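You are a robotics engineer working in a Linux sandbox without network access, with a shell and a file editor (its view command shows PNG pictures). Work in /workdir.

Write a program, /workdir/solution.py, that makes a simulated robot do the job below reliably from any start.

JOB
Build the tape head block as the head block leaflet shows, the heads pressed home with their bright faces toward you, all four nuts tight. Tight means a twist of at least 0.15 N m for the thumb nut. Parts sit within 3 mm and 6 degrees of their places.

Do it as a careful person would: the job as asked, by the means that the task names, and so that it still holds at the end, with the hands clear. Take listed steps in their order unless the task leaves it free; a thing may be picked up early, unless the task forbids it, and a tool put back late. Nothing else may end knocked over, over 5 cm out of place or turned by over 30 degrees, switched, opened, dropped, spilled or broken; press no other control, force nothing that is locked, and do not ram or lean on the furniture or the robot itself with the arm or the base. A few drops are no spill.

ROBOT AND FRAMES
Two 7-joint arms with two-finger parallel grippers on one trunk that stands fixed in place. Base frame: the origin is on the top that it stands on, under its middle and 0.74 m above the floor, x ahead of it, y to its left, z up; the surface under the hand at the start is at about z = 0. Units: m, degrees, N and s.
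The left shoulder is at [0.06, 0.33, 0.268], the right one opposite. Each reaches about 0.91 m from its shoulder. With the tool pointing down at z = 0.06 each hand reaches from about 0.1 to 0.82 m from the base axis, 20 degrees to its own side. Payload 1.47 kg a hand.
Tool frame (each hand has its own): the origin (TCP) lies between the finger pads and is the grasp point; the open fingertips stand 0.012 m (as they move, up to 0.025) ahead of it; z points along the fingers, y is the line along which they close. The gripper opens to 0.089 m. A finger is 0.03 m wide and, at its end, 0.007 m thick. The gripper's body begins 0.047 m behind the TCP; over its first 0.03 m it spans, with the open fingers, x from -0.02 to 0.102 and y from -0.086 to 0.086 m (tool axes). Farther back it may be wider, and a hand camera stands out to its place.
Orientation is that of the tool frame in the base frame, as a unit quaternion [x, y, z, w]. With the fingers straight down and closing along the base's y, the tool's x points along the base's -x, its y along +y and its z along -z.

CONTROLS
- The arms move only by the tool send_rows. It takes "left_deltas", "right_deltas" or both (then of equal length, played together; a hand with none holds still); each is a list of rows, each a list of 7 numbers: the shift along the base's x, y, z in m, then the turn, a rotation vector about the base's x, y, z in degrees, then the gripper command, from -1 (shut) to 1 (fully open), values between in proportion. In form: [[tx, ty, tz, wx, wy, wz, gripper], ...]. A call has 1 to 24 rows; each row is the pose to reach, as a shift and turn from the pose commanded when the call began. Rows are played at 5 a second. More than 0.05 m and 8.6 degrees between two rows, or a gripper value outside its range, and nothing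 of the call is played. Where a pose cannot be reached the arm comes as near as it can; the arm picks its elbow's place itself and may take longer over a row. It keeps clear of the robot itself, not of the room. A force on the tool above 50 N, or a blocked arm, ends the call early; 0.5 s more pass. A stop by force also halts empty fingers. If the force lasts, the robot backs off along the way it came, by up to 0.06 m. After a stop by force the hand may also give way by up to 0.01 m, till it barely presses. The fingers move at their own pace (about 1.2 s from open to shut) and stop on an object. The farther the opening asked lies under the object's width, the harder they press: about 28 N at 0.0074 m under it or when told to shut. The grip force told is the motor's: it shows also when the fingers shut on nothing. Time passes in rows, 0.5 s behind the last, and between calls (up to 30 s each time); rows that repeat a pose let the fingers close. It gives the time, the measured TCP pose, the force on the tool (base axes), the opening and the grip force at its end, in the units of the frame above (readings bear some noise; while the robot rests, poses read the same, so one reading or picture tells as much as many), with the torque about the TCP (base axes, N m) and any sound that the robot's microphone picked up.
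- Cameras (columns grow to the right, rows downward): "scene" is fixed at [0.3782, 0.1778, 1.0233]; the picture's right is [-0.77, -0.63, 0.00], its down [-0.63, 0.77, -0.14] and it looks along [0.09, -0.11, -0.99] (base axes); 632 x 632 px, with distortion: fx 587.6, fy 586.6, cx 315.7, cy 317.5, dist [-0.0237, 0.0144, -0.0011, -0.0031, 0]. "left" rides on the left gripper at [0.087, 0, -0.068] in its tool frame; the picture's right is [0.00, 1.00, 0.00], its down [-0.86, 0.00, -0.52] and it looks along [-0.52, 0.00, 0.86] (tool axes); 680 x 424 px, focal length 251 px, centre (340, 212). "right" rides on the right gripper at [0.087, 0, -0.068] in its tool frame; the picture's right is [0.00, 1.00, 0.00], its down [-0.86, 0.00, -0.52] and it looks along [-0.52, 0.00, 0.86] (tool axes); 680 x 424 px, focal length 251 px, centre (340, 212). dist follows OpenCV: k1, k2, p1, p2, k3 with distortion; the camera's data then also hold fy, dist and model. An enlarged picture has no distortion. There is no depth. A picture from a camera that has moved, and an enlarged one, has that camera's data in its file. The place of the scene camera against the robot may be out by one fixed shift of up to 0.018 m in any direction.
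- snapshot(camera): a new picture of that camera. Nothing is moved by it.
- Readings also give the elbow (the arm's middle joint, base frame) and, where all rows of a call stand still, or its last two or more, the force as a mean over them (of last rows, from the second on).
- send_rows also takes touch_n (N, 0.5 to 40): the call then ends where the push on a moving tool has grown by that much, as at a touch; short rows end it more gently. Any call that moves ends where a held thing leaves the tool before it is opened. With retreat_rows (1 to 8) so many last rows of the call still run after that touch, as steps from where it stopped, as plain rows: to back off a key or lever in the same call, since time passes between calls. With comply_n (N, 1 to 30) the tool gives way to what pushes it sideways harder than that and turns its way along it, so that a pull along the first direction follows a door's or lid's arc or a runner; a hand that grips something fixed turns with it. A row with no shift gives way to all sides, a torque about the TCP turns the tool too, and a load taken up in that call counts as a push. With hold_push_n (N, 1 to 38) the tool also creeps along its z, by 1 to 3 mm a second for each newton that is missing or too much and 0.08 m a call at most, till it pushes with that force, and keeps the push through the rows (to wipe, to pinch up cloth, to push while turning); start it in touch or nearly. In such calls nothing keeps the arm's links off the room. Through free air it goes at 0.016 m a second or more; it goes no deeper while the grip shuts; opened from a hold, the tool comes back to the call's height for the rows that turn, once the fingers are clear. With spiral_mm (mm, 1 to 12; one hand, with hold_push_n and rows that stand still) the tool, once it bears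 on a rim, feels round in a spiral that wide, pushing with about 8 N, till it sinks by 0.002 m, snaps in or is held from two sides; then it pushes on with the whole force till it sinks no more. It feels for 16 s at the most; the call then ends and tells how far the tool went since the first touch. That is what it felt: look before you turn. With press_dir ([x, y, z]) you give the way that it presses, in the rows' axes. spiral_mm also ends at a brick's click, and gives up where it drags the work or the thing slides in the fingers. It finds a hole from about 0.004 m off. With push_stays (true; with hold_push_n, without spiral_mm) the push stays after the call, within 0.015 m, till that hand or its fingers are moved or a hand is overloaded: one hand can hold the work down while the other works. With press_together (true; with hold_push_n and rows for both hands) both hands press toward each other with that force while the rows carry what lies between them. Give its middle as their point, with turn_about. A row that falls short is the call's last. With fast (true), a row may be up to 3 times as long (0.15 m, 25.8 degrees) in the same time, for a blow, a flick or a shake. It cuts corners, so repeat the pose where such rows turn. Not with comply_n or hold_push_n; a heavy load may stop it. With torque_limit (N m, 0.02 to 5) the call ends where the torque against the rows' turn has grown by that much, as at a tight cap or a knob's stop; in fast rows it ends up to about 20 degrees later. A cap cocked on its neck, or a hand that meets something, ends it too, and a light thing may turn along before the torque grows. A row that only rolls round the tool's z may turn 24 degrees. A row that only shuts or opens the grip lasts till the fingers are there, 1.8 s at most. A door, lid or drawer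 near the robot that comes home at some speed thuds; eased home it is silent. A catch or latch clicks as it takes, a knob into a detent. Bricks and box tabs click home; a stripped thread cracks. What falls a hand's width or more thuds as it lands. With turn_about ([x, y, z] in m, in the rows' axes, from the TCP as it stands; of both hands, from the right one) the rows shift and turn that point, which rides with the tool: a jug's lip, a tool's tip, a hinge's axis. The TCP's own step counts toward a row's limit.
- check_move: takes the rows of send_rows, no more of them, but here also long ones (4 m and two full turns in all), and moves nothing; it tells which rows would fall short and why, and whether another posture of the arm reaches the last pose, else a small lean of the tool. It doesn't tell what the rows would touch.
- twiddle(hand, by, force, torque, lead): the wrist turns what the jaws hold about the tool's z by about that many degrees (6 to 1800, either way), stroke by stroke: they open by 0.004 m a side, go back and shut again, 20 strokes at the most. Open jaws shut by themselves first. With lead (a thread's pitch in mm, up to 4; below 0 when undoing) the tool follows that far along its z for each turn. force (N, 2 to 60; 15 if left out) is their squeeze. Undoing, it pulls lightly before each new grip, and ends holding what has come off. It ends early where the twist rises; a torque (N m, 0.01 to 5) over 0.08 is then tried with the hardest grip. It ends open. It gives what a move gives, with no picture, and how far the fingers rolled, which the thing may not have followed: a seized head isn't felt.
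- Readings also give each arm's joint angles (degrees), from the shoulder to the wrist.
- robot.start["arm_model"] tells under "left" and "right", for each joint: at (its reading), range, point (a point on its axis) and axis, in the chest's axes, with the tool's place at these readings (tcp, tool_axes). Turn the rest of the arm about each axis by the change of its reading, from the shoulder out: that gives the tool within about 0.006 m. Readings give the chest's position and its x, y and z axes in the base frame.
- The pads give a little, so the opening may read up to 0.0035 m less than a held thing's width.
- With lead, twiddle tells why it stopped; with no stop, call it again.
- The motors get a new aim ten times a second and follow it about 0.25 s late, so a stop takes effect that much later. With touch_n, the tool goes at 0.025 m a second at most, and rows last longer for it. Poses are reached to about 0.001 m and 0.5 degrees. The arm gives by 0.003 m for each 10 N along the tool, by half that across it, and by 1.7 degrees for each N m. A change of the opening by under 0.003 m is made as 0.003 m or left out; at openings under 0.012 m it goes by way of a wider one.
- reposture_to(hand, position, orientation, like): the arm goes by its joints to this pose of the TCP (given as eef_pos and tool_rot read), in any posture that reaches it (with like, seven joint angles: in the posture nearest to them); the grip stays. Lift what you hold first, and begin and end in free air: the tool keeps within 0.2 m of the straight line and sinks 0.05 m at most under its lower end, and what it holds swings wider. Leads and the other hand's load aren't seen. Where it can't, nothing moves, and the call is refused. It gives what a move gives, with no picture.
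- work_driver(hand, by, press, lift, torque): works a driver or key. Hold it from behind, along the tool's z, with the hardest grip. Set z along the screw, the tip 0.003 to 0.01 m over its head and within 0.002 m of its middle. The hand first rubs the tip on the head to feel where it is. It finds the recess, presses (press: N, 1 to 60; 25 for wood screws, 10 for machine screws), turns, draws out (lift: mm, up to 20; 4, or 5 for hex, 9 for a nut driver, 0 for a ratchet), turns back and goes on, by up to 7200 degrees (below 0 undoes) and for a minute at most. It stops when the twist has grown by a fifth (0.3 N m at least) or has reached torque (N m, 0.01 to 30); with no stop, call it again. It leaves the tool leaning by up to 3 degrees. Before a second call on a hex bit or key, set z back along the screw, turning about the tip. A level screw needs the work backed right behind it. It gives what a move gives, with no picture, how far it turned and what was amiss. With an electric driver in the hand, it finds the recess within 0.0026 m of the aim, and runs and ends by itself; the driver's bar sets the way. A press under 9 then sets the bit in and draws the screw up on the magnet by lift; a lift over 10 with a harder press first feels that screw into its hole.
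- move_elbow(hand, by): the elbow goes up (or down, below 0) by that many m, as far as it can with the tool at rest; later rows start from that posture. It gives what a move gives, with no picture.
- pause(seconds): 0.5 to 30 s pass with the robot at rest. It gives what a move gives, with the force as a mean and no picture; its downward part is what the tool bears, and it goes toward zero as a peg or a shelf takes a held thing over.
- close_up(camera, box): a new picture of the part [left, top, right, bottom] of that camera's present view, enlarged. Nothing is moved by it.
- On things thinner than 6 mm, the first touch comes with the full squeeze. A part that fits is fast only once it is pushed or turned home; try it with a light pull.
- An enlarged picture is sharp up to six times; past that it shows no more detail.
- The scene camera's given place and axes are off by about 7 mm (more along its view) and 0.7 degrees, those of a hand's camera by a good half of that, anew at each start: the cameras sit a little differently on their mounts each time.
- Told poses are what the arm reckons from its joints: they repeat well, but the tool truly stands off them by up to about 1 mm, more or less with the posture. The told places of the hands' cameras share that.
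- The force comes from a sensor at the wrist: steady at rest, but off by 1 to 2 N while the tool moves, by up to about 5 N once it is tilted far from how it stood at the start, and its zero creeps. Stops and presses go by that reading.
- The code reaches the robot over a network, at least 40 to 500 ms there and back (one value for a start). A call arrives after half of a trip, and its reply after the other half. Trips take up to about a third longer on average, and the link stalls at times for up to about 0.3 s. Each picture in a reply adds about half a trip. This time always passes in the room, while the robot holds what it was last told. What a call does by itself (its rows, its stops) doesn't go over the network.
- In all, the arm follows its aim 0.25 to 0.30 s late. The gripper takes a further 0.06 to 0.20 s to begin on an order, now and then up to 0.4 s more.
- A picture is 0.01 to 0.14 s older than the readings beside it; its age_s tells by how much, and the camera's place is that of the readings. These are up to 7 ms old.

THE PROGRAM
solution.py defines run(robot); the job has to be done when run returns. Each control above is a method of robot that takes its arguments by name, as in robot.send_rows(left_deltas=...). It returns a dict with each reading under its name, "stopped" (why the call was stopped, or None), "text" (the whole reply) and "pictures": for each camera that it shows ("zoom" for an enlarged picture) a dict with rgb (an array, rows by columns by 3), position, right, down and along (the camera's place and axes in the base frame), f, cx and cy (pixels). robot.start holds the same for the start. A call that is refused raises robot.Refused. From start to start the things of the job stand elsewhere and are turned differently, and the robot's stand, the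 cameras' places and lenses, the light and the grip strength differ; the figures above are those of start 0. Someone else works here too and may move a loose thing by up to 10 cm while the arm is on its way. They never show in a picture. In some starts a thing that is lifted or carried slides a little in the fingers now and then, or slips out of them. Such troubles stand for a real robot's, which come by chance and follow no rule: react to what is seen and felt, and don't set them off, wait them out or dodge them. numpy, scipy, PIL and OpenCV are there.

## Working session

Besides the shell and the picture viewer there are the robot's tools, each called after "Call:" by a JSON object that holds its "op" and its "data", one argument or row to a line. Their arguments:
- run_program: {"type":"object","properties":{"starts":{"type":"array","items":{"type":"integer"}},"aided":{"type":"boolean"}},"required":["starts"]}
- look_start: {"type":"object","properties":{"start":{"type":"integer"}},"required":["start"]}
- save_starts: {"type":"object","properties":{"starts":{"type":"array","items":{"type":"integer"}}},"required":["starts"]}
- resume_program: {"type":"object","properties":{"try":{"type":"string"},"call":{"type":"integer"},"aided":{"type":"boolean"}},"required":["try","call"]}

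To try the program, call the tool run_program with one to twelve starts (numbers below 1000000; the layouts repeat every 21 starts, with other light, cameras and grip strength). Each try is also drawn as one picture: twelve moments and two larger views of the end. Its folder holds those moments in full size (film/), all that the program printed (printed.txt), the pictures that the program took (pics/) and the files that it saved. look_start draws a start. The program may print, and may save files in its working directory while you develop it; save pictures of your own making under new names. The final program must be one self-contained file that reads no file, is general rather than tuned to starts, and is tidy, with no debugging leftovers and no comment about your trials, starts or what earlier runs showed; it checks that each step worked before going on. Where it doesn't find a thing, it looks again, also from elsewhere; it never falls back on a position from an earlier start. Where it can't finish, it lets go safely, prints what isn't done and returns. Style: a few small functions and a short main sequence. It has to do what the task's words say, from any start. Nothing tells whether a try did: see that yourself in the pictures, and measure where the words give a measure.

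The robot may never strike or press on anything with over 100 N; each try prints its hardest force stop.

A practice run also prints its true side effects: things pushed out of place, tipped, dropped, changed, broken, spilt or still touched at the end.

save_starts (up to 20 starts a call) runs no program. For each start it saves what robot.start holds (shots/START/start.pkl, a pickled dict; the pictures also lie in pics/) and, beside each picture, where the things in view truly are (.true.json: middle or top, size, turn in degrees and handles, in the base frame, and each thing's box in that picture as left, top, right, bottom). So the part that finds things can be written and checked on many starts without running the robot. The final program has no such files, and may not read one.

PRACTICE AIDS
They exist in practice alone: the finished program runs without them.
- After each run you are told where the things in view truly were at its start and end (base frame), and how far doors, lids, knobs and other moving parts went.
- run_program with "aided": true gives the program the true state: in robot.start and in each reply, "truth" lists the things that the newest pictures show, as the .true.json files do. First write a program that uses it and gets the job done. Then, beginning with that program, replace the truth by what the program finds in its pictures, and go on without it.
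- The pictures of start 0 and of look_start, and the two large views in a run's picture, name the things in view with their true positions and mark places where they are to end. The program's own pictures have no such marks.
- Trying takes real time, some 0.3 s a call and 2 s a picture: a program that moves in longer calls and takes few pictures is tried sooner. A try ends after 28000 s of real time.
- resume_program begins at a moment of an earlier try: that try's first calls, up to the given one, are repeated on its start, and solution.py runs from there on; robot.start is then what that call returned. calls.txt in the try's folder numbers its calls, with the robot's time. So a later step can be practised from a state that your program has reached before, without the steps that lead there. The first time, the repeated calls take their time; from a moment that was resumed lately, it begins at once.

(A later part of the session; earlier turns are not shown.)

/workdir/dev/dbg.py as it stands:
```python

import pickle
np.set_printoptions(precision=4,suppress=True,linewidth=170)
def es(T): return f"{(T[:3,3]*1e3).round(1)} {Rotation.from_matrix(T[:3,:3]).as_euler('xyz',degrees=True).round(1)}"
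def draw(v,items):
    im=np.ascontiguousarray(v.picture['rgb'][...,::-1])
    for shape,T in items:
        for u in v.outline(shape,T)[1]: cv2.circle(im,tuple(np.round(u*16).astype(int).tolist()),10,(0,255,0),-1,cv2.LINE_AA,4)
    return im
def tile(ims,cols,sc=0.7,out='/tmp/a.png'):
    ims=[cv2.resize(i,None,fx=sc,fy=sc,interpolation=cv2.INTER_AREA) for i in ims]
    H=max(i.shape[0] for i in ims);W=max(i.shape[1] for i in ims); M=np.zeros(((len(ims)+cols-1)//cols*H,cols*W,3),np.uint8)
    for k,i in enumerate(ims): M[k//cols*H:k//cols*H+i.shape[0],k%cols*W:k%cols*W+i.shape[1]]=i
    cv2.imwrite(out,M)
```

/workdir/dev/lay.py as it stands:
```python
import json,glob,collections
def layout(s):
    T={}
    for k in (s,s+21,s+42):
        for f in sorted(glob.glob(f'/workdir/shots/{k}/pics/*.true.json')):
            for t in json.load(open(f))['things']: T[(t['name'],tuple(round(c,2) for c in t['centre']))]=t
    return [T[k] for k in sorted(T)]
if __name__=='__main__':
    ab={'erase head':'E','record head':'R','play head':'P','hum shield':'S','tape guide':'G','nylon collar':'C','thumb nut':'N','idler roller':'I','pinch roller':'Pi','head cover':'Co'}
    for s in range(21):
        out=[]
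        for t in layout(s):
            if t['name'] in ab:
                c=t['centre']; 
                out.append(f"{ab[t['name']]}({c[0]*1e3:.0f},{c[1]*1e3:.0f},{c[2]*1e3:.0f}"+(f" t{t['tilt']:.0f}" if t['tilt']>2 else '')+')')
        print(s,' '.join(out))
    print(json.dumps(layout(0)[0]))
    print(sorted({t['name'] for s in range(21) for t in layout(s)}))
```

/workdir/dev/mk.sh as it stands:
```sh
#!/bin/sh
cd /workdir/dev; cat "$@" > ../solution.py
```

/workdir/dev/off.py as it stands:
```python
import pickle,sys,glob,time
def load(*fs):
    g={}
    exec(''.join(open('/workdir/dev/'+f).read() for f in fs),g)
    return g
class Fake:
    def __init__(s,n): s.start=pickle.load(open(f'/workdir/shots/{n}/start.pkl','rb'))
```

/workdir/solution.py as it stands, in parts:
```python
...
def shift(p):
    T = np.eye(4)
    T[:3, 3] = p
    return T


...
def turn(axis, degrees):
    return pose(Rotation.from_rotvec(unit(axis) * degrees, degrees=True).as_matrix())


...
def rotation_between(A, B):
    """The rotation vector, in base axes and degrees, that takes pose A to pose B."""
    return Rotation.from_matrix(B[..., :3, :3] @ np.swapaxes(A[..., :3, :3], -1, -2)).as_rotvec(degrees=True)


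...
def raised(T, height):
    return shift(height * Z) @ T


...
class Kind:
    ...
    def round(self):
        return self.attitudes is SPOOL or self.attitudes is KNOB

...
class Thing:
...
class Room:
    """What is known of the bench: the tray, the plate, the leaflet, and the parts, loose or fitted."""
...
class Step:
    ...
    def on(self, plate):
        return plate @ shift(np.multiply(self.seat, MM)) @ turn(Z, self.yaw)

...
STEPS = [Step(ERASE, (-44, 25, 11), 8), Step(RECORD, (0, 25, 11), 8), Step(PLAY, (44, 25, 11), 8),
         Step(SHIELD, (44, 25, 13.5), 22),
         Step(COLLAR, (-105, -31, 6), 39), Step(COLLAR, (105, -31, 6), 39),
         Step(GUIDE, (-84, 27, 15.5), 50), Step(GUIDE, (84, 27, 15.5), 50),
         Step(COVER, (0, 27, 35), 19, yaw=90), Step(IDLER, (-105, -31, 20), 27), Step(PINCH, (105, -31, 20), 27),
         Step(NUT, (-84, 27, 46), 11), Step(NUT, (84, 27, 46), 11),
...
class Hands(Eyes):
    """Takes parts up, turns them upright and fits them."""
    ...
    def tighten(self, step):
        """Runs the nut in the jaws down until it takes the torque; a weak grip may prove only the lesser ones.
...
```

```bash
cd /workdir/runs; cut -c1-150 028_start294/trace.txt | tail -32; grep -m1 stock 027_start294/trace.txt; grep -m1 stock 027_start300/trace.txt; grep stock 028*/trace.txt; cut -c1-150 028_start300/trace.txt | tail -5
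```

```text
[23 46s r96 c10]   agree calibrate [464.8, -7.3, 29.3] 0.97
[54 94s r190 c16]   agree calibrate [464.3, -6.1, 29.7] 0.97
[67 121s r241 c17] kit [464.8  -7.3  29.3] [   0.     0.  -179.7] [ 464.3 -240.6    0.6] [  -0.     0.  -179.3] [0.5, -1.1, -0.4]
[71 130s r262 c20]   see head cover [464.9, -127.3, 28.8] t0 y90 err [-0.1, -2.3, 1.8] true t0 y180.0 355 0.83
[80 158s r321 c31]   see head cover [464.7, -127.2, 26.6] t0 y-90 err [-0.3, -2.2, -0.4] true t0 y180.0 394 0.88
[98 237s r502 c73]   see pinch roller [205.0, 43.3, 16.9] t0 y169 err [0.0, -1.7, -1.1] true t0 y180.0 88 0.74
[107 264s r559 c81]   see hum shield [188.3, -64.4, 23.1] t0 y156 err [0.3, -1.4, -0.9] true t0 y155.0 93 0.83
[115 288s r622 c91]   see play head [831.7, -22.4, 19.9] t90 y78 err [-0.2, -1.6, -1.1] true t90 y78.0 67 0.76
[124 317s r683 c100]   see erase head [733.3, -145.6, 20.9] t90 y82 err [0.3, -1.1, -0.1] true t90 y81.0 58 0.74
[133 348s r747 c109]   see tape guide [593.8, -173.3, 25.3] t0 y-0 err [-0.2, -2.3, -0.7] true t0 y30.0 82 0.93
[141 374s r801 c118]   see idler roller [686.9, -50.5, 17.9] t0 y156 err [-0.1, -2.5, -0.1] true t0 y-119.0 130 0.91
[150 407s r867 c127]   see tape guide [274.5, -64.8, 25.0] t0 y47 err [-0.5, -1.8, -1.0] true t0 y-1.0 89 0.93
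[159 435s r923 c137]   see thumb nut [791.7, -132.0, 16.7] t0 y13 err [-0.3, -2.0, -0.3] true t0 y172.0 47 0.79
[167 464s r976 c146]   see thumb nut [163.7, -131.4, 16.9] t0 y108 err [-0.3, -1.4, -0.1] true t0 y85.0 46 0.79
[180 504s r1054 c154]   see thumb nut [459.5, -199.2, 16.7] t0 y156 err [-0.5, -2.2, -0.3] true t0 y-76.0 57 0.88
[188 530s r1106 c163]   see thumb nut [617.8, -98.3, 16.8] t0 y84 err [-0.2, -2.3, -0.2] true t0 y129.0 57 0.87
cut off
[230 654s r1369 c182] stock missing [] 15
[224 632s r1331 c168] stock missing [] 15
[163 443s r935 c136]   see thumb nut [681.9, -126.6, 17.3] t0 y35 err [0.9, -0.6, 0.3] true t0 y-17.0 48 0.81
[169 462s r977 c145]   see thumb nut [99.1, -5.3, 17.0] t0 y145 err [1.1, -1.3, 0.0] true t0 y53.0 61 0.91
[177 490s r1032 c154]   see thumb nut [328.3, -142.5, 16.8] t0 y84 err [1.3, -0.5, -0.2] true t0 y37.0 50 0.81
[185 517s r1087 c162]   see nylon collar [264.7, 39.4, 15.5] t0 y25 err [0.7, -0.6, -0.5] true t0 y97.0 45 0.85
cut off
```

```bash
cd /workdir/runs; grep -h "> twiddle" 027*/trace.txt 025*/trace.txt | sed -E 's/^\[[^]]*\] +> twiddle \{[^}]*\} //; s/ F \[.*//; s/-?[0-9]+(\.[0-9]+)?/N/g' | cut -c1-220 | sort | uniq -c | sort -rn; grep -h -m3 -i twiddle 027_start296/calls.txt | cut -c1-400
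```

```text
    178 fingers rolled: N | strokes: N
     82 fingers rolled: N | strokes: N | stopped: the twist at the wrist rose to the torque asked for
      4 fingers rolled: N | strokes: N | stopped: the arm has no room for the strokes
      3 fingers rolled: N | strokes: N | stopped: the grip shut on nothing
      1 stopped: the force on the tool changed by as much as was asked
      1 fingers rolled: N | strokes: N | stopped: it turns too hard, or the strokes slip, at about N N m
694 1679.2 s twiddle
697 1745.6 s twiddle
700 1783.9 s twiddle
```

```bash
cd /workdir/dev; cat src/a_geom.py | sed -n 1,100p
```

```text
"""Builds the tape head block with two arms and their hand cameras.

Every part is found by fitting its edges to camera pictures. A part that lies badly or far
away is first stood upright on the bench; each one is then taken from above, measured in the
fingers, lined up with its place on the plate, put home by feel and checked by sight.
Poses are 4 x 4 matrices in metres; drawings of shapes are in millimetres.
"""
import re
from collections import Counter
from contextlib import suppress
from dataclasses import dataclass, replace
from functools import cache, cached_property
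from itertools import combinations, product
from operator import attrgetter

import cv2
import numpy as np
from numpy.linalg import inv, norm
from scipy import ndimage, sparse
from scipy.spatial.distance import cdist
from scipy.spatial.transform import Rotation

MM = 1e-3
X, Y, Z = np.eye(3)


class Trouble(Exception):
    """A step did not work and may be tried again."""


# ---------------------------------------------------------------- geometry

def unit(v):
    return np.asarray(v, float) / norm(v, axis=-1, keepdims=True)


def shift(p):
    T = np.eye(4)
    T[:3, 3] = p
    return T


def pose(R, p=(0, 0, 0)):
    T = shift(p)
    T[:3, :3] = R[:3, :3]
    return T


def turn(axis, degrees):
    return pose(Rotation.from_rotvec(unit(axis) * degrees, degrees=True).as_matrix())


def nudge(x):
    return pose(Rotation.from_rotvec(x[3:6]).as_matrix(), x[:3])


def frame(z, x):
    """The rotation with this z axis and with its x axis as near to x as can be."""
    y = unit(np.cross(z, x))
    return pose(np.column_stack([np.cross(y, unit(z)), y, unit(z)]))


def apply(T, points):
    """Points moved by one pose, or by each of a stack of poses."""
    points = np.asarray(points, float)
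    return points @ np.swapaxes(T[..., :3, :3], -1, -2) + (T[:3, 3] if T.ndim == 2 else T[:, None, :3, 3])


def rotation_between(A, B):
    """The rotation vector, in base axes and degrees, that takes pose A to pose B."""
    return Rotation.from_matrix(B[..., :3, :3] @ np.swapaxes(A[..., :3, :3], -1, -2)).as_rotvec(degrees=True)


def angle(a, b):
    return np.degrees(np.arccos(np.clip((unit(a) * unit(b)).sum(-1), -1, 1)))


def heading(v):
    return np.degrees(np.arctan2(v[1], v[0]))


def distance(A, B):
    return norm(A[..., :3, 3] - B[..., :3, 3], axis=-1)


def raised(T, height):
    return shift(height * Z) @ T


def line(A, B, step=0.03):
    """Poses on the straight way from A to B, without A."""
    way, spin = (B - A)[:3, 3], rotation_between(A, B)
    count = int(max(1, np.ceil(norm(way) / step - 1e-6), np.ceil(norm(spin) / 8)))
    return [pose(nudge(np.r_[0, 0, 0, np.radians(spin) * t]) @ A, A[:3, 3] + way * t)
            for t in np.arange(1, count + 1) / count]


def pointing_down(yaw, tilt=0):
    """Tool orientation: the camera's side faces yaw, and the fingers lean that way by tilt."""
    return turn(Z, yaw) @ turn(Y, -tilt) @ frame(-Z, X)
```

```bash
cd /workdir/dev; sh mk.sh src/*.py; cd ..; awk 'length>120' solution.py; python3 -m pyflakes solution.py 2>/dev/null; grep -n -i -E "truth|pickle|open\(|debug|trial|start [0-9]" solution.py; python3 - <<'E'
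import numpy as np, solution as S
from types import SimpleNamespace as N
for seq in ([None,None,"the twist at the wrist rose to the torque asked for"],[None,"the grip shut on nothing",None,"it turns too hard, or the strokes slip, at about 0.21 N m"],["the arm has no room for the strokes"]):
    h=S.Hands.__new__(S.Hands); h.room=S.Room(); h.room.plate=S.shift((.465,-.005,.03))@S.turn(S.Z,180)
    st=S.STEPS[-1]; seat=st.on(h.room.plate); hold=S.shift((0,0,0.024))@S.turn(S.X,180)
    arm=N(width=.024,load=S.Thing(S.NUT,hold),aim=S.raised(seat@np.linalg.inv(hold),0.006)); it=iter(seq)
    def tw(**k): arm.aim=S.shift((.001,0,-.002))@arm.aim@S.turn(S.Z,35)@S.turn(S.X,1); arm.tool=arm.aim; arm.load=None; return next(it)
    def mv(goal,step,**k): print('  move',((goal-arm.aim)[:3,3]*1e3).round(1),S.rotation_between(arm.aim,goal).round(1)); arm.aim=arm.tool=goal
    arm.twiddle=tw; arm.grip=lambda o:None; arm.move=mv; h.arm=arm
    print(h.tighten(st))
E
md5sum solution.py; cp solution.py dev/clean_029.py
```

```text
  move [-1.   0.  -2.5] [ 0.8 -0.6  0. ]
  move [-1.  0.  2.] [ 0.3 -0.9 -0. ]
True
  move [-1.   0.  -2.5] [ 0.8 -0.6  0. ]
  move [-1.  0.  2.] [ 0.3 -0.9 -0. ]
  move [-1.  0.  2.] [-0.3 -1.  -0. ]
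True
False
05c9346a2a064c97f6a9eda263ad00d1  solution.py
```

Call:
{"op": "run_program", "data": {
  "starts": [306,307,308,309,310,311,312,313,314,316,317,320]
}}

```text
start 306: the program ran to its end; ended at 3611 s after 1216 calls; force stops 0; side effects: none; picture: runs/029_start306/film.png
truly, at the start (base frame, m): hum shield middle [0.189, 0.043, 0.024], turned 121.0 degrees; tape guide middle [0.496, -0.167, 0.026], turned 169.0 degrees; nylon collar middle [0.744, -0.178, 0.016], turned -174.0 degrees; tape guide middle [0.382, -0.196, 0.026], turned 174.0 degrees; nylon collar middle [0.308, -0.031, 0.016], turned -107.0 degrees; idler roller middle [0.861, -0.101, 0.018], turned -120.0 degrees; pinch roller middle [0.284, 0.049, 0.018], turned 42.0 degrees; head cover middle [0.515, -0.125, 0.027], turned 180.0 degrees; erase head middle [0.806, 0.017, 0.021], turned 37.0 degrees; record head middle [0.79, -0.148, 0.021], turned 168.0 degrees; play head middle [0.713, 0.019, 0.021], turned -125.0 degrees; thumb nut middle [0.74, -0.121, 0.017], turned 12.0 degrees; thumb nut middle [0.192, -0.066, 0.017], turned 22.0 degrees; thumb nut middle [0.695, -0.075, 0.017], turned 180.0 degrees; thumb nut middle [0.619, -0.185, 0.017], turned 42.0 degrees; head block leaflet middle [0.581, -0.334, 0.133], turned -178.0 degrees
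truly, at the end (base frame, m): hum shield middle [0.47, -0.032, 0.044], turned -180.0 degrees; tape guide middle [0.431, -0.035, 0.045], turned 119.0 degrees; tape guide middle [0.599, -0.033, 0.045], turned 103.0 degrees; nylon collar middle [0.62, 0.025, 0.036], turned 30.0 degrees; idler roller middle [0.62, 0.025, 0.05], turned -180.0 degrees; pinch roller middle [0.41, 0.023, 0.05], turned 62.0 degrees; head cover middle [0.516, -0.034, 0.065], turned -180.0 degrees; erase head middle [0.559, -0.032, 0.037], turned -179.0 degrees; record head middle [0.515, -0.032, 0.037], turned -179.0 degrees; play head middle [0.471, -0.032, 0.037], turned -180.0 degrees; thumb nut middle [0.41, 0.024, 0.065], turned -141.0 degrees; thumb nut middle [0.599, -0.033, 0.077], turned -156.0 degrees; thumb nut middle [0.62, 0.025, 0.065], turned -140.0 degrees; thumb nut middle [0.431, -0.034, 0.077], turned -54.0 degrees
Trying again: stopped in row 12 (left hand): the held thing left the tool.
Trying again: the fingers met something on their way to the play head.
Trying again: the fingers met something on their way to the play head.
Trying again: the fingers met something on their way to the play head.
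Trying again: the fingers met something on their way to the play head.
Trying again: the fingers met something on their way to the play head.
Trying again: stopped in row 20 (left hand): the held thing left the tool.
Trying again: the head cover is not home.
Trying again: the head cover is not home.
The head block is built.

start 307: the program ran to its end; ended at 2921 s after 909 calls; force stops 0; side effects: none; picture: runs/029_start307/film.png
truly, at the start (base frame, m): hum shield middle [0.156, 0.044, 0.024], turned 94.0 degrees; tape guide middle [0.591, -0.105, 0.026], turned 178.0 degrees; nylon collar middle [0.641, 0.02, 0.016], turned -126.0 degrees; tape guide middle [0.485, -0.219, 0.009], turned -179.0 degrees; nylon collar middle [0.218, -0.056, 0.016], turned 76.0 degrees; idler roller middle [0.805, -0.017, 0.018], turned 46.0 degrees; pinch roller middle [0.205, 0.045, 0.018], turned 180.0 degrees; head cover middle [0.465, -0.125, 0.027], turned 180.0 degrees; erase head middle [0.686, -0.058, 0.021], turned -144.0 degrees; record head middle [0.83, 0.052, 0.021], turned -38.0 degrees; play head middle [0.61, 0.099, 0.015], turned 150.0 degrees; thumb nut middle [0.778, -0.113, 0.017], turned 118.0 degrees; thumb nut middle [0.137, -0.08, 0.017], turned -157.0 degrees; thumb nut middle [0.635, -0.153, 0.017], turned 64.0 degrees; thumb nut middle [0.384, -0.174, 0.017], turned 33.0 degrees; head block leaflet middle [0.453, -0.333, 0.133], turned -179.0 degrees
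truly, at the end (base frame, m): hum shield middle [0.421, -0.031, 0.044], turned 180.0 degrees; tape guide middle [0.549, -0.032, 0.045], turned -44.0 degrees; nylon collar middle [0.36, 0.026, 0.036], turned -69.0 degrees; tape guide middle [0.381, -0.032, 0.045], turned -62.0 degrees; idler roller middle [0.57, 0.025, 0.05], turned 135.0 degrees; pinch roller middle [0.36, 0.026, 0.05], turned 68.0 degrees; head cover middle [0.465, -0.033, 0.065], turned 180.0 degrees; erase head middle [0.509, -0.031, 0.037], turned 180.0 degrees; record head middle [0.465, -0.031, 0.037], turned 180.0 degrees; play head middle [0.421, -0.031, 0.037], turned 180.0 degrees; thumb nut middle [0.36, 0.026, 0.065], turned -16.0 degrees; thumb nut middle [0.381, -0.032, 0.077], turned 119.0 degrees; thumb nut middle [0.57, 0.026, 0.065], turned 170.0 degrees; thumb nut middle [0.549, -0.032, 0.077], turned 23.0 degrees; head block leaflet middle [0.453, -0.333, 0.133], turned -179.0 degrees
Trying again: the record head is not where it was set down.
Trying again: the fingers met something on their way to the record head.
Trying again: the fingers met something on their way to the record head.
Trying again: the hum shield is no longer where it was.
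The head block is built.

start 308: the program ran to its end; ended at 3797 s after 1182 calls; force stops 0; side effects: none; picture: runs/029_start308/film.png
truly, at the start (base frame, m): hum shield middle [0.11, 0.029, 0.024], turned -103.0 degrees; tape guide middle [0.678, -0.119, 0.026], turned -128.0 degrees; nylon collar middle [0.717, -0.137, 0.016], turned 164.0 degrees; tape guide middle [0.5, -0.216, 0.009], turned 180.0 degrees; nylon collar middle [0.23, -0.01, 0.016], turned 180.0 degrees; idler roller middle [0.646, 0.007, 0.018], turned 133.0 degrees; pinch roller middle [0.205, 0.045, 0.018], turned 180.0 degrees; head cover middle [0.465, -0.125, 0.027], turned 180.0 degrees; erase head middle [0.809, -0.01, 0.021], turned 38.0 degrees; record head middle [0.442, 0.111, 0.011], turned 80.0 degrees; play head middle [0.828, 0.041, 0.021], turned -94.0 degrees; thumb nut middle [0.787, -0.136, 0.017], turned -24.0 degrees; thumb nut middle [0.185, -0.099, 0.017], turned -138.0 degrees; thumb nut middle [0.595, -0.118, 0.017], turned 115.0 degrees; thumb nut middle [0.452, -0.21, 0.011], turned -100.0 degrees; head block leaflet middle [0.465, -0.332, 0.133], turned 180.0 degrees
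truly, at the end (base frame, m): hum shield middle [0.422, -0.03, 0.044], turned 180.0 degrees; tape guide middle [0.381, -0.032, 0.045], turned 169.0 degrees; nylon collar middle [0.57, 0.026, 0.036], turned -150.0 degrees; idler roller middle [0.57, 0.026, 0.05], turned -105.0 degrees; pinch roller middle [0.36, 0.026, 0.05], turned 121.0 degrees; head cover middle [0.464, -0.032, 0.065], turned 180.0 degrees; erase head middle [0.508, -0.03, 0.037], turned -179.0 degrees; record head middle [0.465, -0.031, 0.037], turned 179.0 degrees; play head middle [0.421, -0.031, 0.037], turned -180.0 degrees; thumb nut middle [0.57, 0.026, 0.065], turned -80.0 degrees; thumb nut middle [0.549, -0.032, 0.077], turned 124.0 degrees; thumb nut middle [0.381, -0.032, 0.077], turned -123.0 degrees; thumb nut middle [0.36, 0.026, 0.065], turned -176.0 degrees; head block leaflet middle [0.465, -0.332, 0.133], turned 180.0 degrees
Trying again: stopped in row 7 (left hand): the held thing left the tool.
Trying again: no thumb nut can be found.
The head block is built.

start 309: the program ran to its end; ended at 3123 s after 915 calls; force stops 0; side effects: none; picture: runs/029_start309/film.png
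truly, at the start (base frame, m): hum shield middle [0.118, 0.06, 0.024], turned 150.0 degrees; tape guide middle [0.332, -0.146, 0.026], turned -64.0 degrees; nylon collar middle [0.737, -0.087, 0.016], turned -114.0 degrees; tape guide middle [0.285, -0.01, 0.026], turned 180.0 degrees; nylon collar middle [0.22, -0.019, 0.016], turned 162.0 degrees; idler roller middle [0.809, -0.046, 0.018], turned -22.0 degrees; pinch roller middle [0.234, 0.05, 0.018], turned -55.0 degrees; head cover middle [0.465, -0.125, 0.027], turned 180.0 degrees; erase head middle [0.83, 0.099, 0.015], turned 179.0 degrees; record head middle [0.53, 0.091, 0.011], turned 91.0 degrees; play head middle [0.805, 0.011, 0.021], turned -36.0 degrees; thumb nut middle [0.692, -0.162, 0.017], turned -142.0 degrees; thumb nut middle [0.231, -0.15, 0.017], turned 79.0 degrees; thumb nut middle [0.394, -0.21, 0.011], turned -130.0 degrees; thumb nut middle [0.287, -0.16, 0.017], turned -160.0 degrees; head block leaflet middle [0.478, -0.335, 0.133], turned 180.0 degrees
truly, at the end (base frame, m): tape guide middle [0.55, -0.033, 0.045], turned -41.0 degrees; tape guide middle [0.381, -0.032, 0.045], turned 168.0 degrees; idler roller middle [0.57, 0.025, 0.05], turned 3.0 degrees; pinch roller middle [0.361, 0.026, 0.05], turned 126.0 degrees; head cover middle [0.466, -0.032, 0.065], turned 180.0 degrees; erase head middle [0.509, -0.031, 0.037], turned -180.0 degrees; record head middle [0.466, -0.031, 0.037], turned 180.0 degrees; play head middle [0.421, -0.031, 0.037], turned 180.0 degrees; thumb nut middle [0.57, 0.025, 0.065], turned 133.0 degrees; thumb nut middle [0.381, -0.032, 0.077], turned 60.0 degrees; thumb nut middle [0.36, 0.026, 0.065], turned 79.0 degrees; thumb nut middle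 [0.549, -0.032, 0.077], turned -155.0 degrees; head block leaflet middle [0.478, -0.335, 0.133], turned 180.0 degrees
Trying again: the pinch roller is no longer where it was.
Trying again: the thumb nut is no longer where it was.
The head block is built.

start 310: the program ran to its end; ended at 3799 s after 1299 calls; force stops 0; side effects: none; picture: runs/029_start310/film.png
truly, at the start (base frame, m): hum shield middle [0.28, 0.051, 0.024], turned 180.0 degrees; tape guide middle [0.474, -0.19, 0.026], turned 5.0 degrees; nylon collar middle [0.68, 0.008, 0.016], turned 72.0 degrees; tape guide middle [0.349, -0.187, 0.026], turned -171.0 degrees; nylon collar middle [0.24, -0.053, 0.016], turned -41.0 degrees; idler roller middle [0.694, -0.11, 0.018], turned 31.0 degrees; pinch roller middle [0.205, 0.045, 0.018], turned 180.0 degrees; head cover middle [0.465, -0.125, 0.027], turned 180.0 degrees; erase head middle [0.752, -0.159, 0.021], turned 115.0 degrees; record head middle [0.814, -0.064, 0.021], turned -6.0 degrees; play head middle [0.768, -0.115, 0.021], turned -122.0 degrees; thumb nut middle [0.773, 0.024, 0.017], turned -54.0 degrees; thumb nut middle [0.363, 0.088, 0.011], turned 111.0 degrees; thumb nut middle [0.6, -0.118, 0.017], turned 46.0 degrees; thumb nut middle [0.299, -0.089, 0.017], turned 167.0 degrees; head block leaflet middle [0.416, -0.329, 0.133], turned -178.0 degrees
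truly, at the end (base frame, m): hum shield middle [0.421, -0.031, 0.044], turned 180.0 degrees; tape guide middle [0.381, -0.032, 0.045], turned 106.0 degrees; nylon collar middle [0.36, 0.026, 0.036], turned 166.0 degrees; tape guide middle [0.549, -0.033, 0.045], turned -22.0 degrees; nylon collar middle [0.57, 0.025, 0.036], turned -133.0 degrees; idler roller middle [0.57, 0.025, 0.05], turned -59.0 degrees; pinch roller middle [0.36, 0.026, 0.05], turned -14.0 degrees; head cover middle [0.465, -0.033, 0.065], turned 180.0 degrees; record head middle [0.465, -0.031, 0.037], turned -180.0 degrees; thumb nut middle [0.57, 0.026, 0.065], turned 164.0 degrees; thumb nut middle [0.381, -0.032, 0.077], turned -47.0 degrees; thumb nut middle [0.549, -0.032, 0.077], turned 28.0 degrees; thumb nut middle [0.565, 0.166, 0.007], turned -34.0 degrees; head block leaflet middle [0.416, -0.329, 0.133], turned -178.0 degrees
Trying again: stopped in row 5 (left hand): the held thing left the tool.
Trying again: the thumb nut did not come up.
Trying again: the thumb nut did not come up.
Trying again: the thumb nut did not come up.
Stopped: the thumb nut could not be fitted. Not fitted: thumb nut.

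start 311: the program ran to its end; ended at 2592 s after 782 calls; force stops 0; side effects: none; picture: runs/029_start311/film.png
truly, at the start (base frame, m): hum shield middle [0.134, -0.098, 0.024], turned -152.0 degrees; tape guide middle [0.648, -0.125, 0.026], turned 84.0 degrees; nylon collar middle [0.639, 0.017, 0.016], turned 39.0 degrees; tape guide middle [0.275, -0.147, 0.026], turned -172.0 degrees; nylon collar middle [0.254, 0.04, 0.016], turned 108.0 degrees; idler roller middle [0.755, -0.127, 0.018], turned -150.0 degrees; pinch roller middle [0.205, 0.045, 0.018], turned 180.0 degrees; head cover middle [0.465, -0.125, 0.027], turned 180.0 degrees; erase head middle [0.695, -0.17, 0.021], turned -143.0 degrees; record head middle [0.805, 0.035, 0.021], turned 174.0 degrees; play head middle [0.802, -0.044, 0.021], turned 2.0 degrees; thumb nut middle [0.683, 0.015, 0.017], turned -79.0 degrees; thumb nut middle [0.103, 0.055, 0.017], turned -75.0 degrees; thumb nut middle [0.641, -0.036, 0.017], turned 127.0 degrees; thumb nut middle [0.414, -0.196, 0.017], turned -7.0 degrees; head block leaflet middle [0.471, -0.34, 0.133], turned -179.0 degrees
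truly, at the end (base frame, m): tape guide middle [0.381, -0.032, 0.045], turned 124.0 degrees; nylon collar middle [0.36, 0.026, 0.036], turned 101.0 degrees; tape guide middle [0.549, -0.032, 0.045], turned -163.0 degrees; nylon collar middle [0.57, 0.026, 0.036], turned -146.0 degrees; idler roller middle [0.57, 0.026, 0.05], turned -163.0 degrees; pinch roller middle [0.36, 0.026, 0.05], turned 164.0 degrees; head cover middle [0.466, -0.033, 0.065], turned -180.0 degrees; erase head middle [0.509, -0.031, 0.037], turned 180.0 degrees; record head middle [0.465, -0.031, 0.037], turned 179.0 degrees; play head middle [0.421, -0.031, 0.037], turned 179.0 degrees; thumb nut middle [0.57, 0.026, 0.065], turned -30.0 degrees; thumb nut middle [0.36, 0.026, 0.065], turned 129.0 degrees; thumb nut middle [0.381, -0.032, 0.077], turned 54.0 degrees; thumb nut middle [0.549, -0.032, 0.077], turned -140.0 degrees; head block leaflet middle [0.471, -0.34, 0.133], turned -179.0 degrees
Trying again: the jaws did not close on the thumb nut.
The head block is built.

start 312: the program ran to its end; ended at 2950 s after 861 calls; force stops 0; side effects: none; picture: runs/029_start312/film.png
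truly, at the start (base frame, m): tape guide middle [0.609, -0.094, 0.026], turned -77.0 degrees; nylon collar middle [0.613, 0.089, 0.01], turned 15.0 degrees; tape guide middle [0.311, -0.164, 0.026], turned -32.0 degrees; nylon collar middle [0.242, 0.012, 0.016], turned -93.0 degrees; idler roller middle [0.807, 0.059, 0.018], turned 48.0 degrees; pinch roller middle [0.256, -0.06, 0.018], turned 15.0 degrees; head cover middle [0.465, -0.125, 0.027], turned 180.0 degrees; erase head middle [0.794, -0.038, 0.021], turned -72.0 degrees; record head middle [0.636, 0.018, 0.021], turned 69.0 degrees; play head middle [0.759, -0.132, 0.021], turned -109.0 degrees; thumb nut middle [0.72, -0.067, 0.017], turned 22.0 degrees; thumb nut middle [0.256, 0.061, 0.017], turned -157.0 degrees; thumb nut middle [0.582, -0.181, 0.017], turned -127.0 degrees; thumb nut middle [0.532, -0.208, 0.012], turned -31.0 degrees; head block leaflet middle [0.476, -0.339, 0.133], turned 180.0 degrees; head block plate middle [0.465, -0.005, 0.045], turned 180.0 degrees
truly, at the end (base frame, m): hum shield middle [0.422, -0.03, 0.044], turned 180.0 degrees; tape guide middle [0.381, -0.033, 0.045], turned -15.0 degrees; nylon collar middle [0.36, 0.025, 0.036], turned -155.0 degrees; tape guide middle [0.549, -0.032, 0.045], turned 135.0 degrees; nylon collar middle [0.57, 0.025, 0.036], turned 168.0 degrees; idler roller middle [0.57, 0.025, 0.05], turned 102.0 degrees; pinch roller middle [0.36, 0.025, 0.05], turned 156.0 degrees; head cover middle [0.466, -0.032, 0.065], turned -180.0 degrees; erase head middle [0.509, -0.031, 0.037], turned 180.0 degrees; record head middle [0.465, -0.031, 0.037], turned 180.0 degrees; play head middle [0.421, -0.031, 0.037], turned 180.0 degrees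; thumb nut middle [0.57, 0.026, 0.065], turned 23.0 degrees; thumb nut middle [0.549, -0.032, 0.077], turned -26.0 degrees; thumb nut middle [0.381, -0.032, 0.077], turned -29.0 degrees; thumb nut middle [0.36, 0.026, 0.065], turned -91.0 degrees; head block leaflet middle [0.476, -0.339, 0.133], turned 180.0 degrees
The head block is built.

start 313: the program ran to its end; ended at 2711 s after 884 calls; force stops 0; side effects: none; picture: runs/029_start313/film.png
truly, at the start (base frame, m): hum shield middle [0.135, -0.075, 0.024], turned -2.0 degrees; tape guide middle [0.592, -0.13, 0.026], turned -4.0 degrees; nylon collar middle [0.629, 0.019, 0.016], turned -122.0 degrees; tape guide middle [0.292, -0.122, 0.026], turned 170.0 degrees; nylon collar middle [0.216, -0.049, 0.016], turned -109.0 degrees; idler roller middle [0.741, -0.124, 0.018], turned 141.0 degrees; pinch roller middle [0.228, 0.04, 0.018], turned 45.0 degrees; head cover middle [0.465, -0.125, 0.027], turned 180.0 degrees; erase head middle [0.779, -0.049, 0.021], turned 92.0 degrees; record head middle [0.45, 0.091, 0.01], turned 90.0 degrees; play head middle [0.848, 0.101, 0.011], turned -86.0 degrees; thumb nut middle [0.801, 0.031, 0.017], turned -27.0 degrees; thumb nut middle [0.233, -0.131, 0.017], turned 89.0 degrees; thumb nut middle [0.655, -0.143, 0.017], turned 33.0 degrees; thumb nut middle [0.271, -0.024, 0.017], turned -31.0 degrees; head block plate middle [0.465, -0.005, 0.045], turned 180.0 degrees
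truly, at the end (base frame, m): tape guide middle [0.381, -0.032, 0.045], turned -7.0 degrees; nylon collar middle [0.36, 0.027, 0.036], turned -35.0 degrees; idler roller middle [0.57, 0.026, 0.05], turned 134.0 degrees; pinch roller middle [0.36, 0.026, 0.05], turned 64.0 degrees; head cover middle [0.465, -0.032, 0.065], turned 180.0 degrees; erase head middle [0.509, -0.031, 0.037], turned -180.0 degrees; record head middle [0.465, -0.03, 0.037], turned 179.0 degrees; play head middle [0.421, -0.03, 0.037], turned 180.0 degrees; thumb nut middle [0.36, 0.026, 0.065], turned 75.0 degrees; thumb nut middle [0.549, -0.032, 0.077], turned 47.0 degrees; thumb nut middle [0.57, 0.026, 0.065], turned 49.0 degrees; thumb nut middle [0.381, -0.032, 0.077], turned 61.0 degrees; head block leaflet middle [0.414, -0.331, 0.133], turned -178.0 degrees
Trying again: the erase head did not come up.
Trying again: the erase head did not come up.
Trying again: the thumb nut did not come up.
The head block is built.

start 314: the program ran to its end; ended at 2617 s after 845 calls; force stops 0; side effects: none; picture: runs/029_start314/film.png
truly, at the start (base frame, m): hum shield middle [0.187, -0.01, 0.024], turned 136.0 degrees; tape guide middle [0.527, -0.173, 0.026], turned 60.0 degrees; nylon collar middle [0.719, -0.131, 0.016], turned -103.0 degrees; tape guide middle [0.323, -0.176, 0.026], turned 75.0 degrees; nylon collar middle [0.243, -0.028, 0.016], turned -82.0 degrees; idler roller middle [0.71, -0.075, 0.018], turned -180.0 degrees; pinch roller middle [0.205, 0.045, 0.018], turned -180.0 degrees; head cover middle [0.465, -0.125, 0.027], turned -180.0 degrees; erase head middle [0.399, 0.104, 0.011], turned -72.0 degrees; record head middle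 [0.672, -0.002, 0.021], turned -136.0 degrees; play head middle [0.825, -0.048, 0.021], turned -41.0 degrees; thumb nut middle [0.797, -0.004, 0.017], turned 35.0 degrees; thumb nut middle [0.129, 0.022, 0.017], turned 2.0 degrees; thumb nut middle [0.678, -0.147, 0.017], turned -102.0 degrees; thumb nut middle [0.425, -0.197, 0.017], turned 130.0 degrees; head block leaflet middle [0.456, -0.338, 0.133], turned 178.0 degrees
truly, at the end (base frame, m): tape guide middle [0.38, -0.032, 0.045], turned -72.0 degrees; nylon collar middle [0.36, 0.026, 0.036], turned -98.0 degrees; tape guide middle [0.549, -0.033, 0.045], turned -6.0 degrees; nylon collar middle [0.57, 0.026, 0.036], turned -177.0 degrees; idler roller middle [0.57, 0.026, 0.05], turned 137.0 degrees; pinch roller middle [0.36, 0.026, 0.05], turned -57.0 degrees; head cover middle [0.465, -0.033, 0.065], turned 180.0 degrees; erase head middle [0.509, -0.031, 0.037], turned 179.0 degrees; record head middle [0.465, -0.031, 0.037], turned -180.0 degrees; play head middle [0.421, -0.03, 0.037], turned -180.0 degrees; thumb nut middle [0.36, 0.026, 0.065], turned 93.0 degrees; thumb nut middle [0.381, -0.032, 0.077], turned 41.0 degrees; thumb nut middle [0.57, 0.026, 0.065], turned -65.0 degrees; thumb nut middle [0.549, -0.032, 0.077], turned -126.0 degrees; head block leaflet middle [0.456, -0.338, 0.133], turned 178.0 degrees
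The head block is built.

start 316: the program ran to its end; ended at 2280 s after 732 calls; force stops 0; side effects: none; picture: runs/029_start316/film.png
truly, at the start (base frame, m): hum shield middle [0.103, 0.01, 0.024], turned 62.0 degrees; tape guide middle [0.538, -0.221, 0.009], turned 0.0 degrees; nylon collar middle [0.534, 0.089, 0.01], turned -170.0 degrees; tape guide middle [0.276, -0.107, 0.026], turned -88.0 degrees; nylon collar middle [0.247, -0.042, 0.016], turned -130.0 degrees; idler roller middle [0.761, -0.148, 0.018], turned 151.0 degrees; pinch roller middle [0.205, 0.045, 0.018], turned 180.0 degrees; head cover middle [0.465, -0.125, 0.027], turned 180.0 degrees; erase head middle [0.696, 0.028, 0.023], turned 0.0 degrees; record head middle [0.799, 0.072, 0.021], turned -96.0 degrees; play head middle [0.796, 0.013, 0.021], turned -74.0 degrees; thumb nut middle [0.687, -0.124, 0.017], turned -160.0 degrees; thumb nut middle [0.203, -0.13, 0.017], turned 16.0 degrees; thumb nut middle [0.636, -0.125, 0.017], turned -156.0 degrees; thumb nut middle [0.317, -0.129, 0.017], turned -133.0 degrees; head block leaflet middle [0.53, -0.338, 0.133], turned -180.0 degrees
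truly, at the end (base frame, m): hum shield middle [0.421, -0.031, 0.044], turned -180.0 degrees; tape guide middle [0.538, -0.221, 0.009], turned 0.0 degrees; nylon collar middle [0.36, 0.026, 0.036], turned 148.0 degrees; tape guide middle [0.549, -0.032, 0.046], turned -99.0 degrees; nylon collar middle [0.57, 0.026, 0.036], turned -88.0 degrees; idler roller middle [0.761, -0.148, 0.018], turned 151.0 degrees; pinch roller middle [0.205, 0.045, 0.018], turned 180.0 degrees; head cover middle [0.465, -0.125, 0.027], turned 180.0 degrees; erase head middle [0.508, -0.031, 0.037], turned -180.0 degrees; record head middle [0.465, -0.031, 0.037], turned 180.0 degrees; play head middle [0.421, -0.031, 0.037], turned -180.0 degrees; thumb nut middle [0.687, -0.124, 0.017], turned -160.0 degrees; thumb nut middle [0.203, -0.13, 0.017], turned 16.0 degrees; thumb nut middle [0.636, -0.125, 0.017], turned -156.0 degrees; thumb nut middle [0.317, -0.129, 0.017], turned -133.0 degrees
Trying again: the tape guide cannot be gripped.
Trying again: the tape guide cannot be gripped.
Trying again: the tape guide cannot be gripped.
Trying again: the tape guide cannot be gripped.
Trying again: the tape guide cannot be gripped.
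Trying again: the tape guide cannot be gripped.
Trying again: the tape guide cannot be gripped.
Trying again: the tape guide cannot be gripped.
Trying again: the tape guide cannot be gripped.
Trying again: the tape guide cannot be gripped.
Trying again: the tape guide cannot be gripped.
Trying again: the tape guide cannot be gripped.
Trying again: the tape guide cannot be gripped.
Trying again: the tape guide cannot be gripped.
Trying again: the tape guide cannot be gripped.
Trying again: the tape guide cannot be gripped.
Trying again: the tape guide cannot be gripped.
Trying again: the tape guide cannot be gripped.
Trying again: the tape guide cannot be gripped.
Trying again: the tape guide cannot be gripped.
Stopped: the tape guide could not be fitted. Not fitted: tape guide, head cover, idler roller, pinch roller, thumb nut, thumb nut, thumb nut, thumb nut.

start 317: the program ran to its end; ended at 3346 s after 1052 calls; force stops 0; side effects: none; picture: runs/029_start317/film.png
truly, at the start (base frame, m): hum shield middle [0.152, -0.01, 0.024], turned 4.0 degrees; tape guide middle [0.619, -0.17, 0.026], turned -133.0 degrees; nylon collar middle [0.791, -0.127, 0.016], turned -38.0 degrees; tape guide middle [0.335, -0.102, 0.026], turned 53.0 degrees; nylon collar middle [0.234, -0.042, 0.016], turned -38.0 degrees; idler roller middle [0.735, -0.116, 0.018], turned -162.0 degrees; pinch roller middle [0.205, 0.045, 0.018], turned 180.0 degrees; head cover middle [0.465, -0.125, 0.027], turned 180.0 degrees; erase head middle [0.807, 0.091, 0.013], turned -2.0 degrees; record head middle [0.655, 0.003, 0.02], turned -166.0 degrees; play head middle [0.822, -0.024, 0.02], turned 154.0 degrees; thumb nut middle [0.736, -0.168, 0.017], turned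 -169.0 degrees; thumb nut middle [0.119, 0.089, 0.011], turned -165.0 degrees; thumb nut middle [0.522, -0.185, 0.017], turned 21.0 degrees; thumb nut middle [0.294, -0.02, 0.017], turned -93.0 degrees; head block leaflet middle [0.457, -0.33, 0.133], turned -178.0 degrees
truly, at the end (base frame, m): hum shield middle [0.152, -0.01, 0.024], turned 4.0 degrees; tape guide middle [0.619, -0.17, 0.026], turned -133.0 degrees; nylon collar middle [0.791, -0.127, 0.016], turned -38.0 degrees; tape guide middle [0.335, -0.102, 0.026], turned 53.0 degrees; nylon collar middle [0.234, -0.042, 0.016], turned -38.0 degrees; idler roller middle [0.735, -0.116, 0.018], turned -162.0 degrees; pinch roller middle [0.205, 0.045, 0.018], turned 180.0 degrees; head cover middle [0.465, -0.125, 0.027], turned 180.0 degrees; erase head middle [0.509, -0.031, 0.037], turned 180.0 degrees; record head middle [0.635, 0.097, 0.011], turned 74.0 degrees; play head middle [0.822, -0.024, 0.02], turned 154.0 degrees; thumb nut middle [0.736, -0.168, 0.017], turned -169.0 degrees; thumb nut middle [0.119, 0.089, 0.011], turned -164.0 degrees; thumb nut middle [0.522, -0.185, 0.017], turned 21.0 degrees; thumb nut middle [0.294, -0.02, 0.017], turned -93.0 degrees; head block leaflet middle [0.457, -0.33, 0.133], turned -178.0 degrees
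Trying again: stopped in row 6 (left hand): the held thing left the tool.
Trying again: stopped in row 12 (left hand): the held thing left the tool.
Trying again: stopped in row 20 (left hand): the held thing left the tool.
Trying again: no record head can be found.
Trying again: no record head can be found.
Trying again: no record head can be found.
Trying again: no record head can be found.
Stopped: the record head could not be fitted. Not fitted: record head, play head, hum shield, nylon collar, nylon collar, tape guide, tape guide, head cover, idler roller, pinch roller, thumb nut, thumb nut, thumb nut, thumb nut.

start 320: the program ran to its end; ended at 2744 s after 922 calls; force stops 0; side effects: none; picture: runs/029_start320/film.png
truly, at the start (base frame, m): hum shield middle [0.18, -0.091, 0.024], turned 95.0 degrees; tape guide middle [0.645, -0.01, 0.026], turned 180.0 degrees; nylon collar middle [0.724, -0.164, 0.016], turned -58.0 degrees; tape guide middle [0.267, -0.085, 0.026], turned -79.0 degrees; nylon collar middle [0.221, -0.049, 0.016], turned -117.0 degrees; idler roller middle [0.788, -0.087, 0.018], turned 101.0 degrees; head cover middle [0.465, -0.125, 0.027], turned 180.0 degrees; erase head middle [0.714, -0.092, 0.021], turned -25.0 degrees; record head middle [0.787, 0.073, 0.023], turned 100.0 degrees; play head middle [0.469, 0.101, 0.011], turned 70.0 degrees; thumb nut middle [0.814, -0.028, 0.017], turned 89.0 degrees; thumb nut middle [0.157, 0.066, 0.017], turned -171.0 degrees; thumb nut middle [0.673, -0.169, 0.017], turned 95.0 degrees; thumb nut middle [0.357, -0.186, 0.017], turned 18.0 degrees; head block leaflet middle [0.484, -0.325, 0.133], turned -179.0 degrees; head block tray middle [0.465,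 -0.06, 0.011], turned 180.0 degrees
truly, at the end (base frame, m): tape guide middle [0.381, -0.032, 0.045], turned -3.0 degrees; nylon collar middle [0.36, 0.025, 0.036], turned -31.0 degrees; idler roller middle [0.57, 0.026, 0.05], turned 174.0 degrees; pinch roller middle [0.36, 0.026, 0.05], turned -1.0 degrees; head cover middle [0.466, -0.033, 0.065], turned 180.0 degrees; erase head middle [0.509, -0.031, 0.037], turned 180.0 degrees; record head middle [0.465, -0.031, 0.037], turned 180.0 degrees; play head middle [0.421, -0.031, 0.037], turned 180.0 degrees; thumb nut middle [0.36, 0.026, 0.065], turned -120.0 degrees; thumb nut middle [0.57, 0.026, 0.065], turned -166.0 degrees; thumb nut middle [0.381, -0.032, 0.077], turned 18.0 degrees; thumb nut middle [0.549, -0.032, 0.077], turned -114.0 degrees; head block leaflet middle [0.484, -0.325, 0.133], turned -179.0 degrees
The head block is built.
```

```bash
cd /workdir/runs; for s in 310 316 317 306; do echo == $s; ls 029_start$s | tr '\n' ' '; ls 029_start$s/pics | wc -l; tail -1 029_start$s/calls.txt; done; ls 029_start316/pics | tail -6; cat 029_start316/pics/$(ls 029_start316/pics | grep json | tail -1) | cut -c1-600; head -5 029_start310/calls.txt; cat ../dev/lab.py; cat ../dev/py
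```

```text
== 310
calls.txt film film.png pics printed.txt solution.py 572
1299 3798.5 s send_rows
== 316
calls.txt film film.png pics printed.txt solution.py 404
732 2279.5 s send_rows
== 317
calls.txt film film.png pics printed.txt solution.py 686
1052 3346.3 s send_rows
== 306
calls.txt film film.png pics printed.txt solution.py 566
1216 3610.8 s send_rows
790_zoom.json
790_zoom.png
793_zoom.json
793_zoom.png
795_zoom.json
795_zoom.png
{"position": [0.5504, -0.0329, 0.4294], "right": [0.0049, -1.0, 0.0046], "down": [-0.9604, -0.0035, 0.2788], "along": [-0.2788, -0.0058, -0.9604], "f": 605.6, "cx": 337.6, "cy": 402.3, "age_s": 0.03}
1 1.9 s move_elbow
2 3.9 s send_rows
3 5.6 s send_rows
4 7.4 s send_rows
5 9.1 s send_rows
from off import *
import os
FILES=sorted(f[13:] for f in glob.glob('/workdir/dev/src/*.py'))+['dbg.py']
G=load(*FILES); globals().update({k:v for k,v in G.items() if not k.startswith('__')})
from lay import layout
def data(s):
    LOG,truth,err,plate=pickle.load(open(sorted(glob.glob(f'/workdir/runs/*_start{s}/log.pkl'))[-1],'rb'))
    for l in LOG:
        p=l['picture']; told=shift(p['position'])@frame(p['along'],p['right'])
        l['view']=v=View(p,told,told@err,l['focus'],[(finger_shape(l['width']),told@inv(MOUNT))]); v.picture=p
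    return LOG,plate
import json
KN={k.name:k for k in (ERASE,RECORD,PLAY,SHIELD,GUIDE,COLLAR,IDLER,PINCH,NUT,COVER)}
def rundir(s): return os.path.dirname(sorted(glob.glob(f'/workdir/runs/*_start{s}/log.pkl'))[-1]) if isinstance(s,int) else s
def logs(s):
    d=rundir(s); LOG=pickle.load(open(d+'/log.pkl','rb'))
    fs=sorted(glob.glob(d+'/pics/*_zoom.png'),key=lambda f:int(os.path.basename(f).split('_')[0]))
    for l,f in zip(LOG,fs): l['file']=f
    return LOG
def vw(l,blockers=True,but=None):
    p=json.load(open(l['file'][:-3]+'json')); p['rgb']=np.ascontiguousarray(cv2.imread(l['file'])[...,::-1])
    v=View(p,l['told'],l['camera'],l['focus'],[(finger_shape(l['width']),l['told']@inv(MOUNT))]); v.picture=p
    if blockers: v.blockers+=[(KN[n].shape,T) for n,T in l['loose']+l['fitted'] if 0.006<norm(T[:3,3]-l['focus'])<0.13]
    return v
def between(LOG,a,b): return [l for l in LOG if a<l['n']<=b]
def mk(start,L,n):
    l=[x for x in L if x['n']==n][0]
    room=Room(); room.tray=room.plate=l['plate']; room.leaflet=l['plate']@shift((0,0.24,-0.03))
    room.loose=[Thing(KN[a],T) for a,T in l['loose']]; room.fitted=[Thing(KN[a],T) for a,T in l['fitted']]
    arm=Arm(Fake(start%21),l['arm'],1 if l['arm']=='left' else -1); arm.tool=l['told']@inv(MOUNT); arm.aim=arm.tool.copy(); arm.joints=l['joints']; arm.width=arm.opening=l['width']
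    return room,arm,l
#!/bin/sh
# runs a script (or stdin) with the lab on the path
cd /workdir/dev; OMP_NUM_THREADS=1 PYTHONPATH=/workdir/dev:$PYTHONPATH exec python "$@"
```

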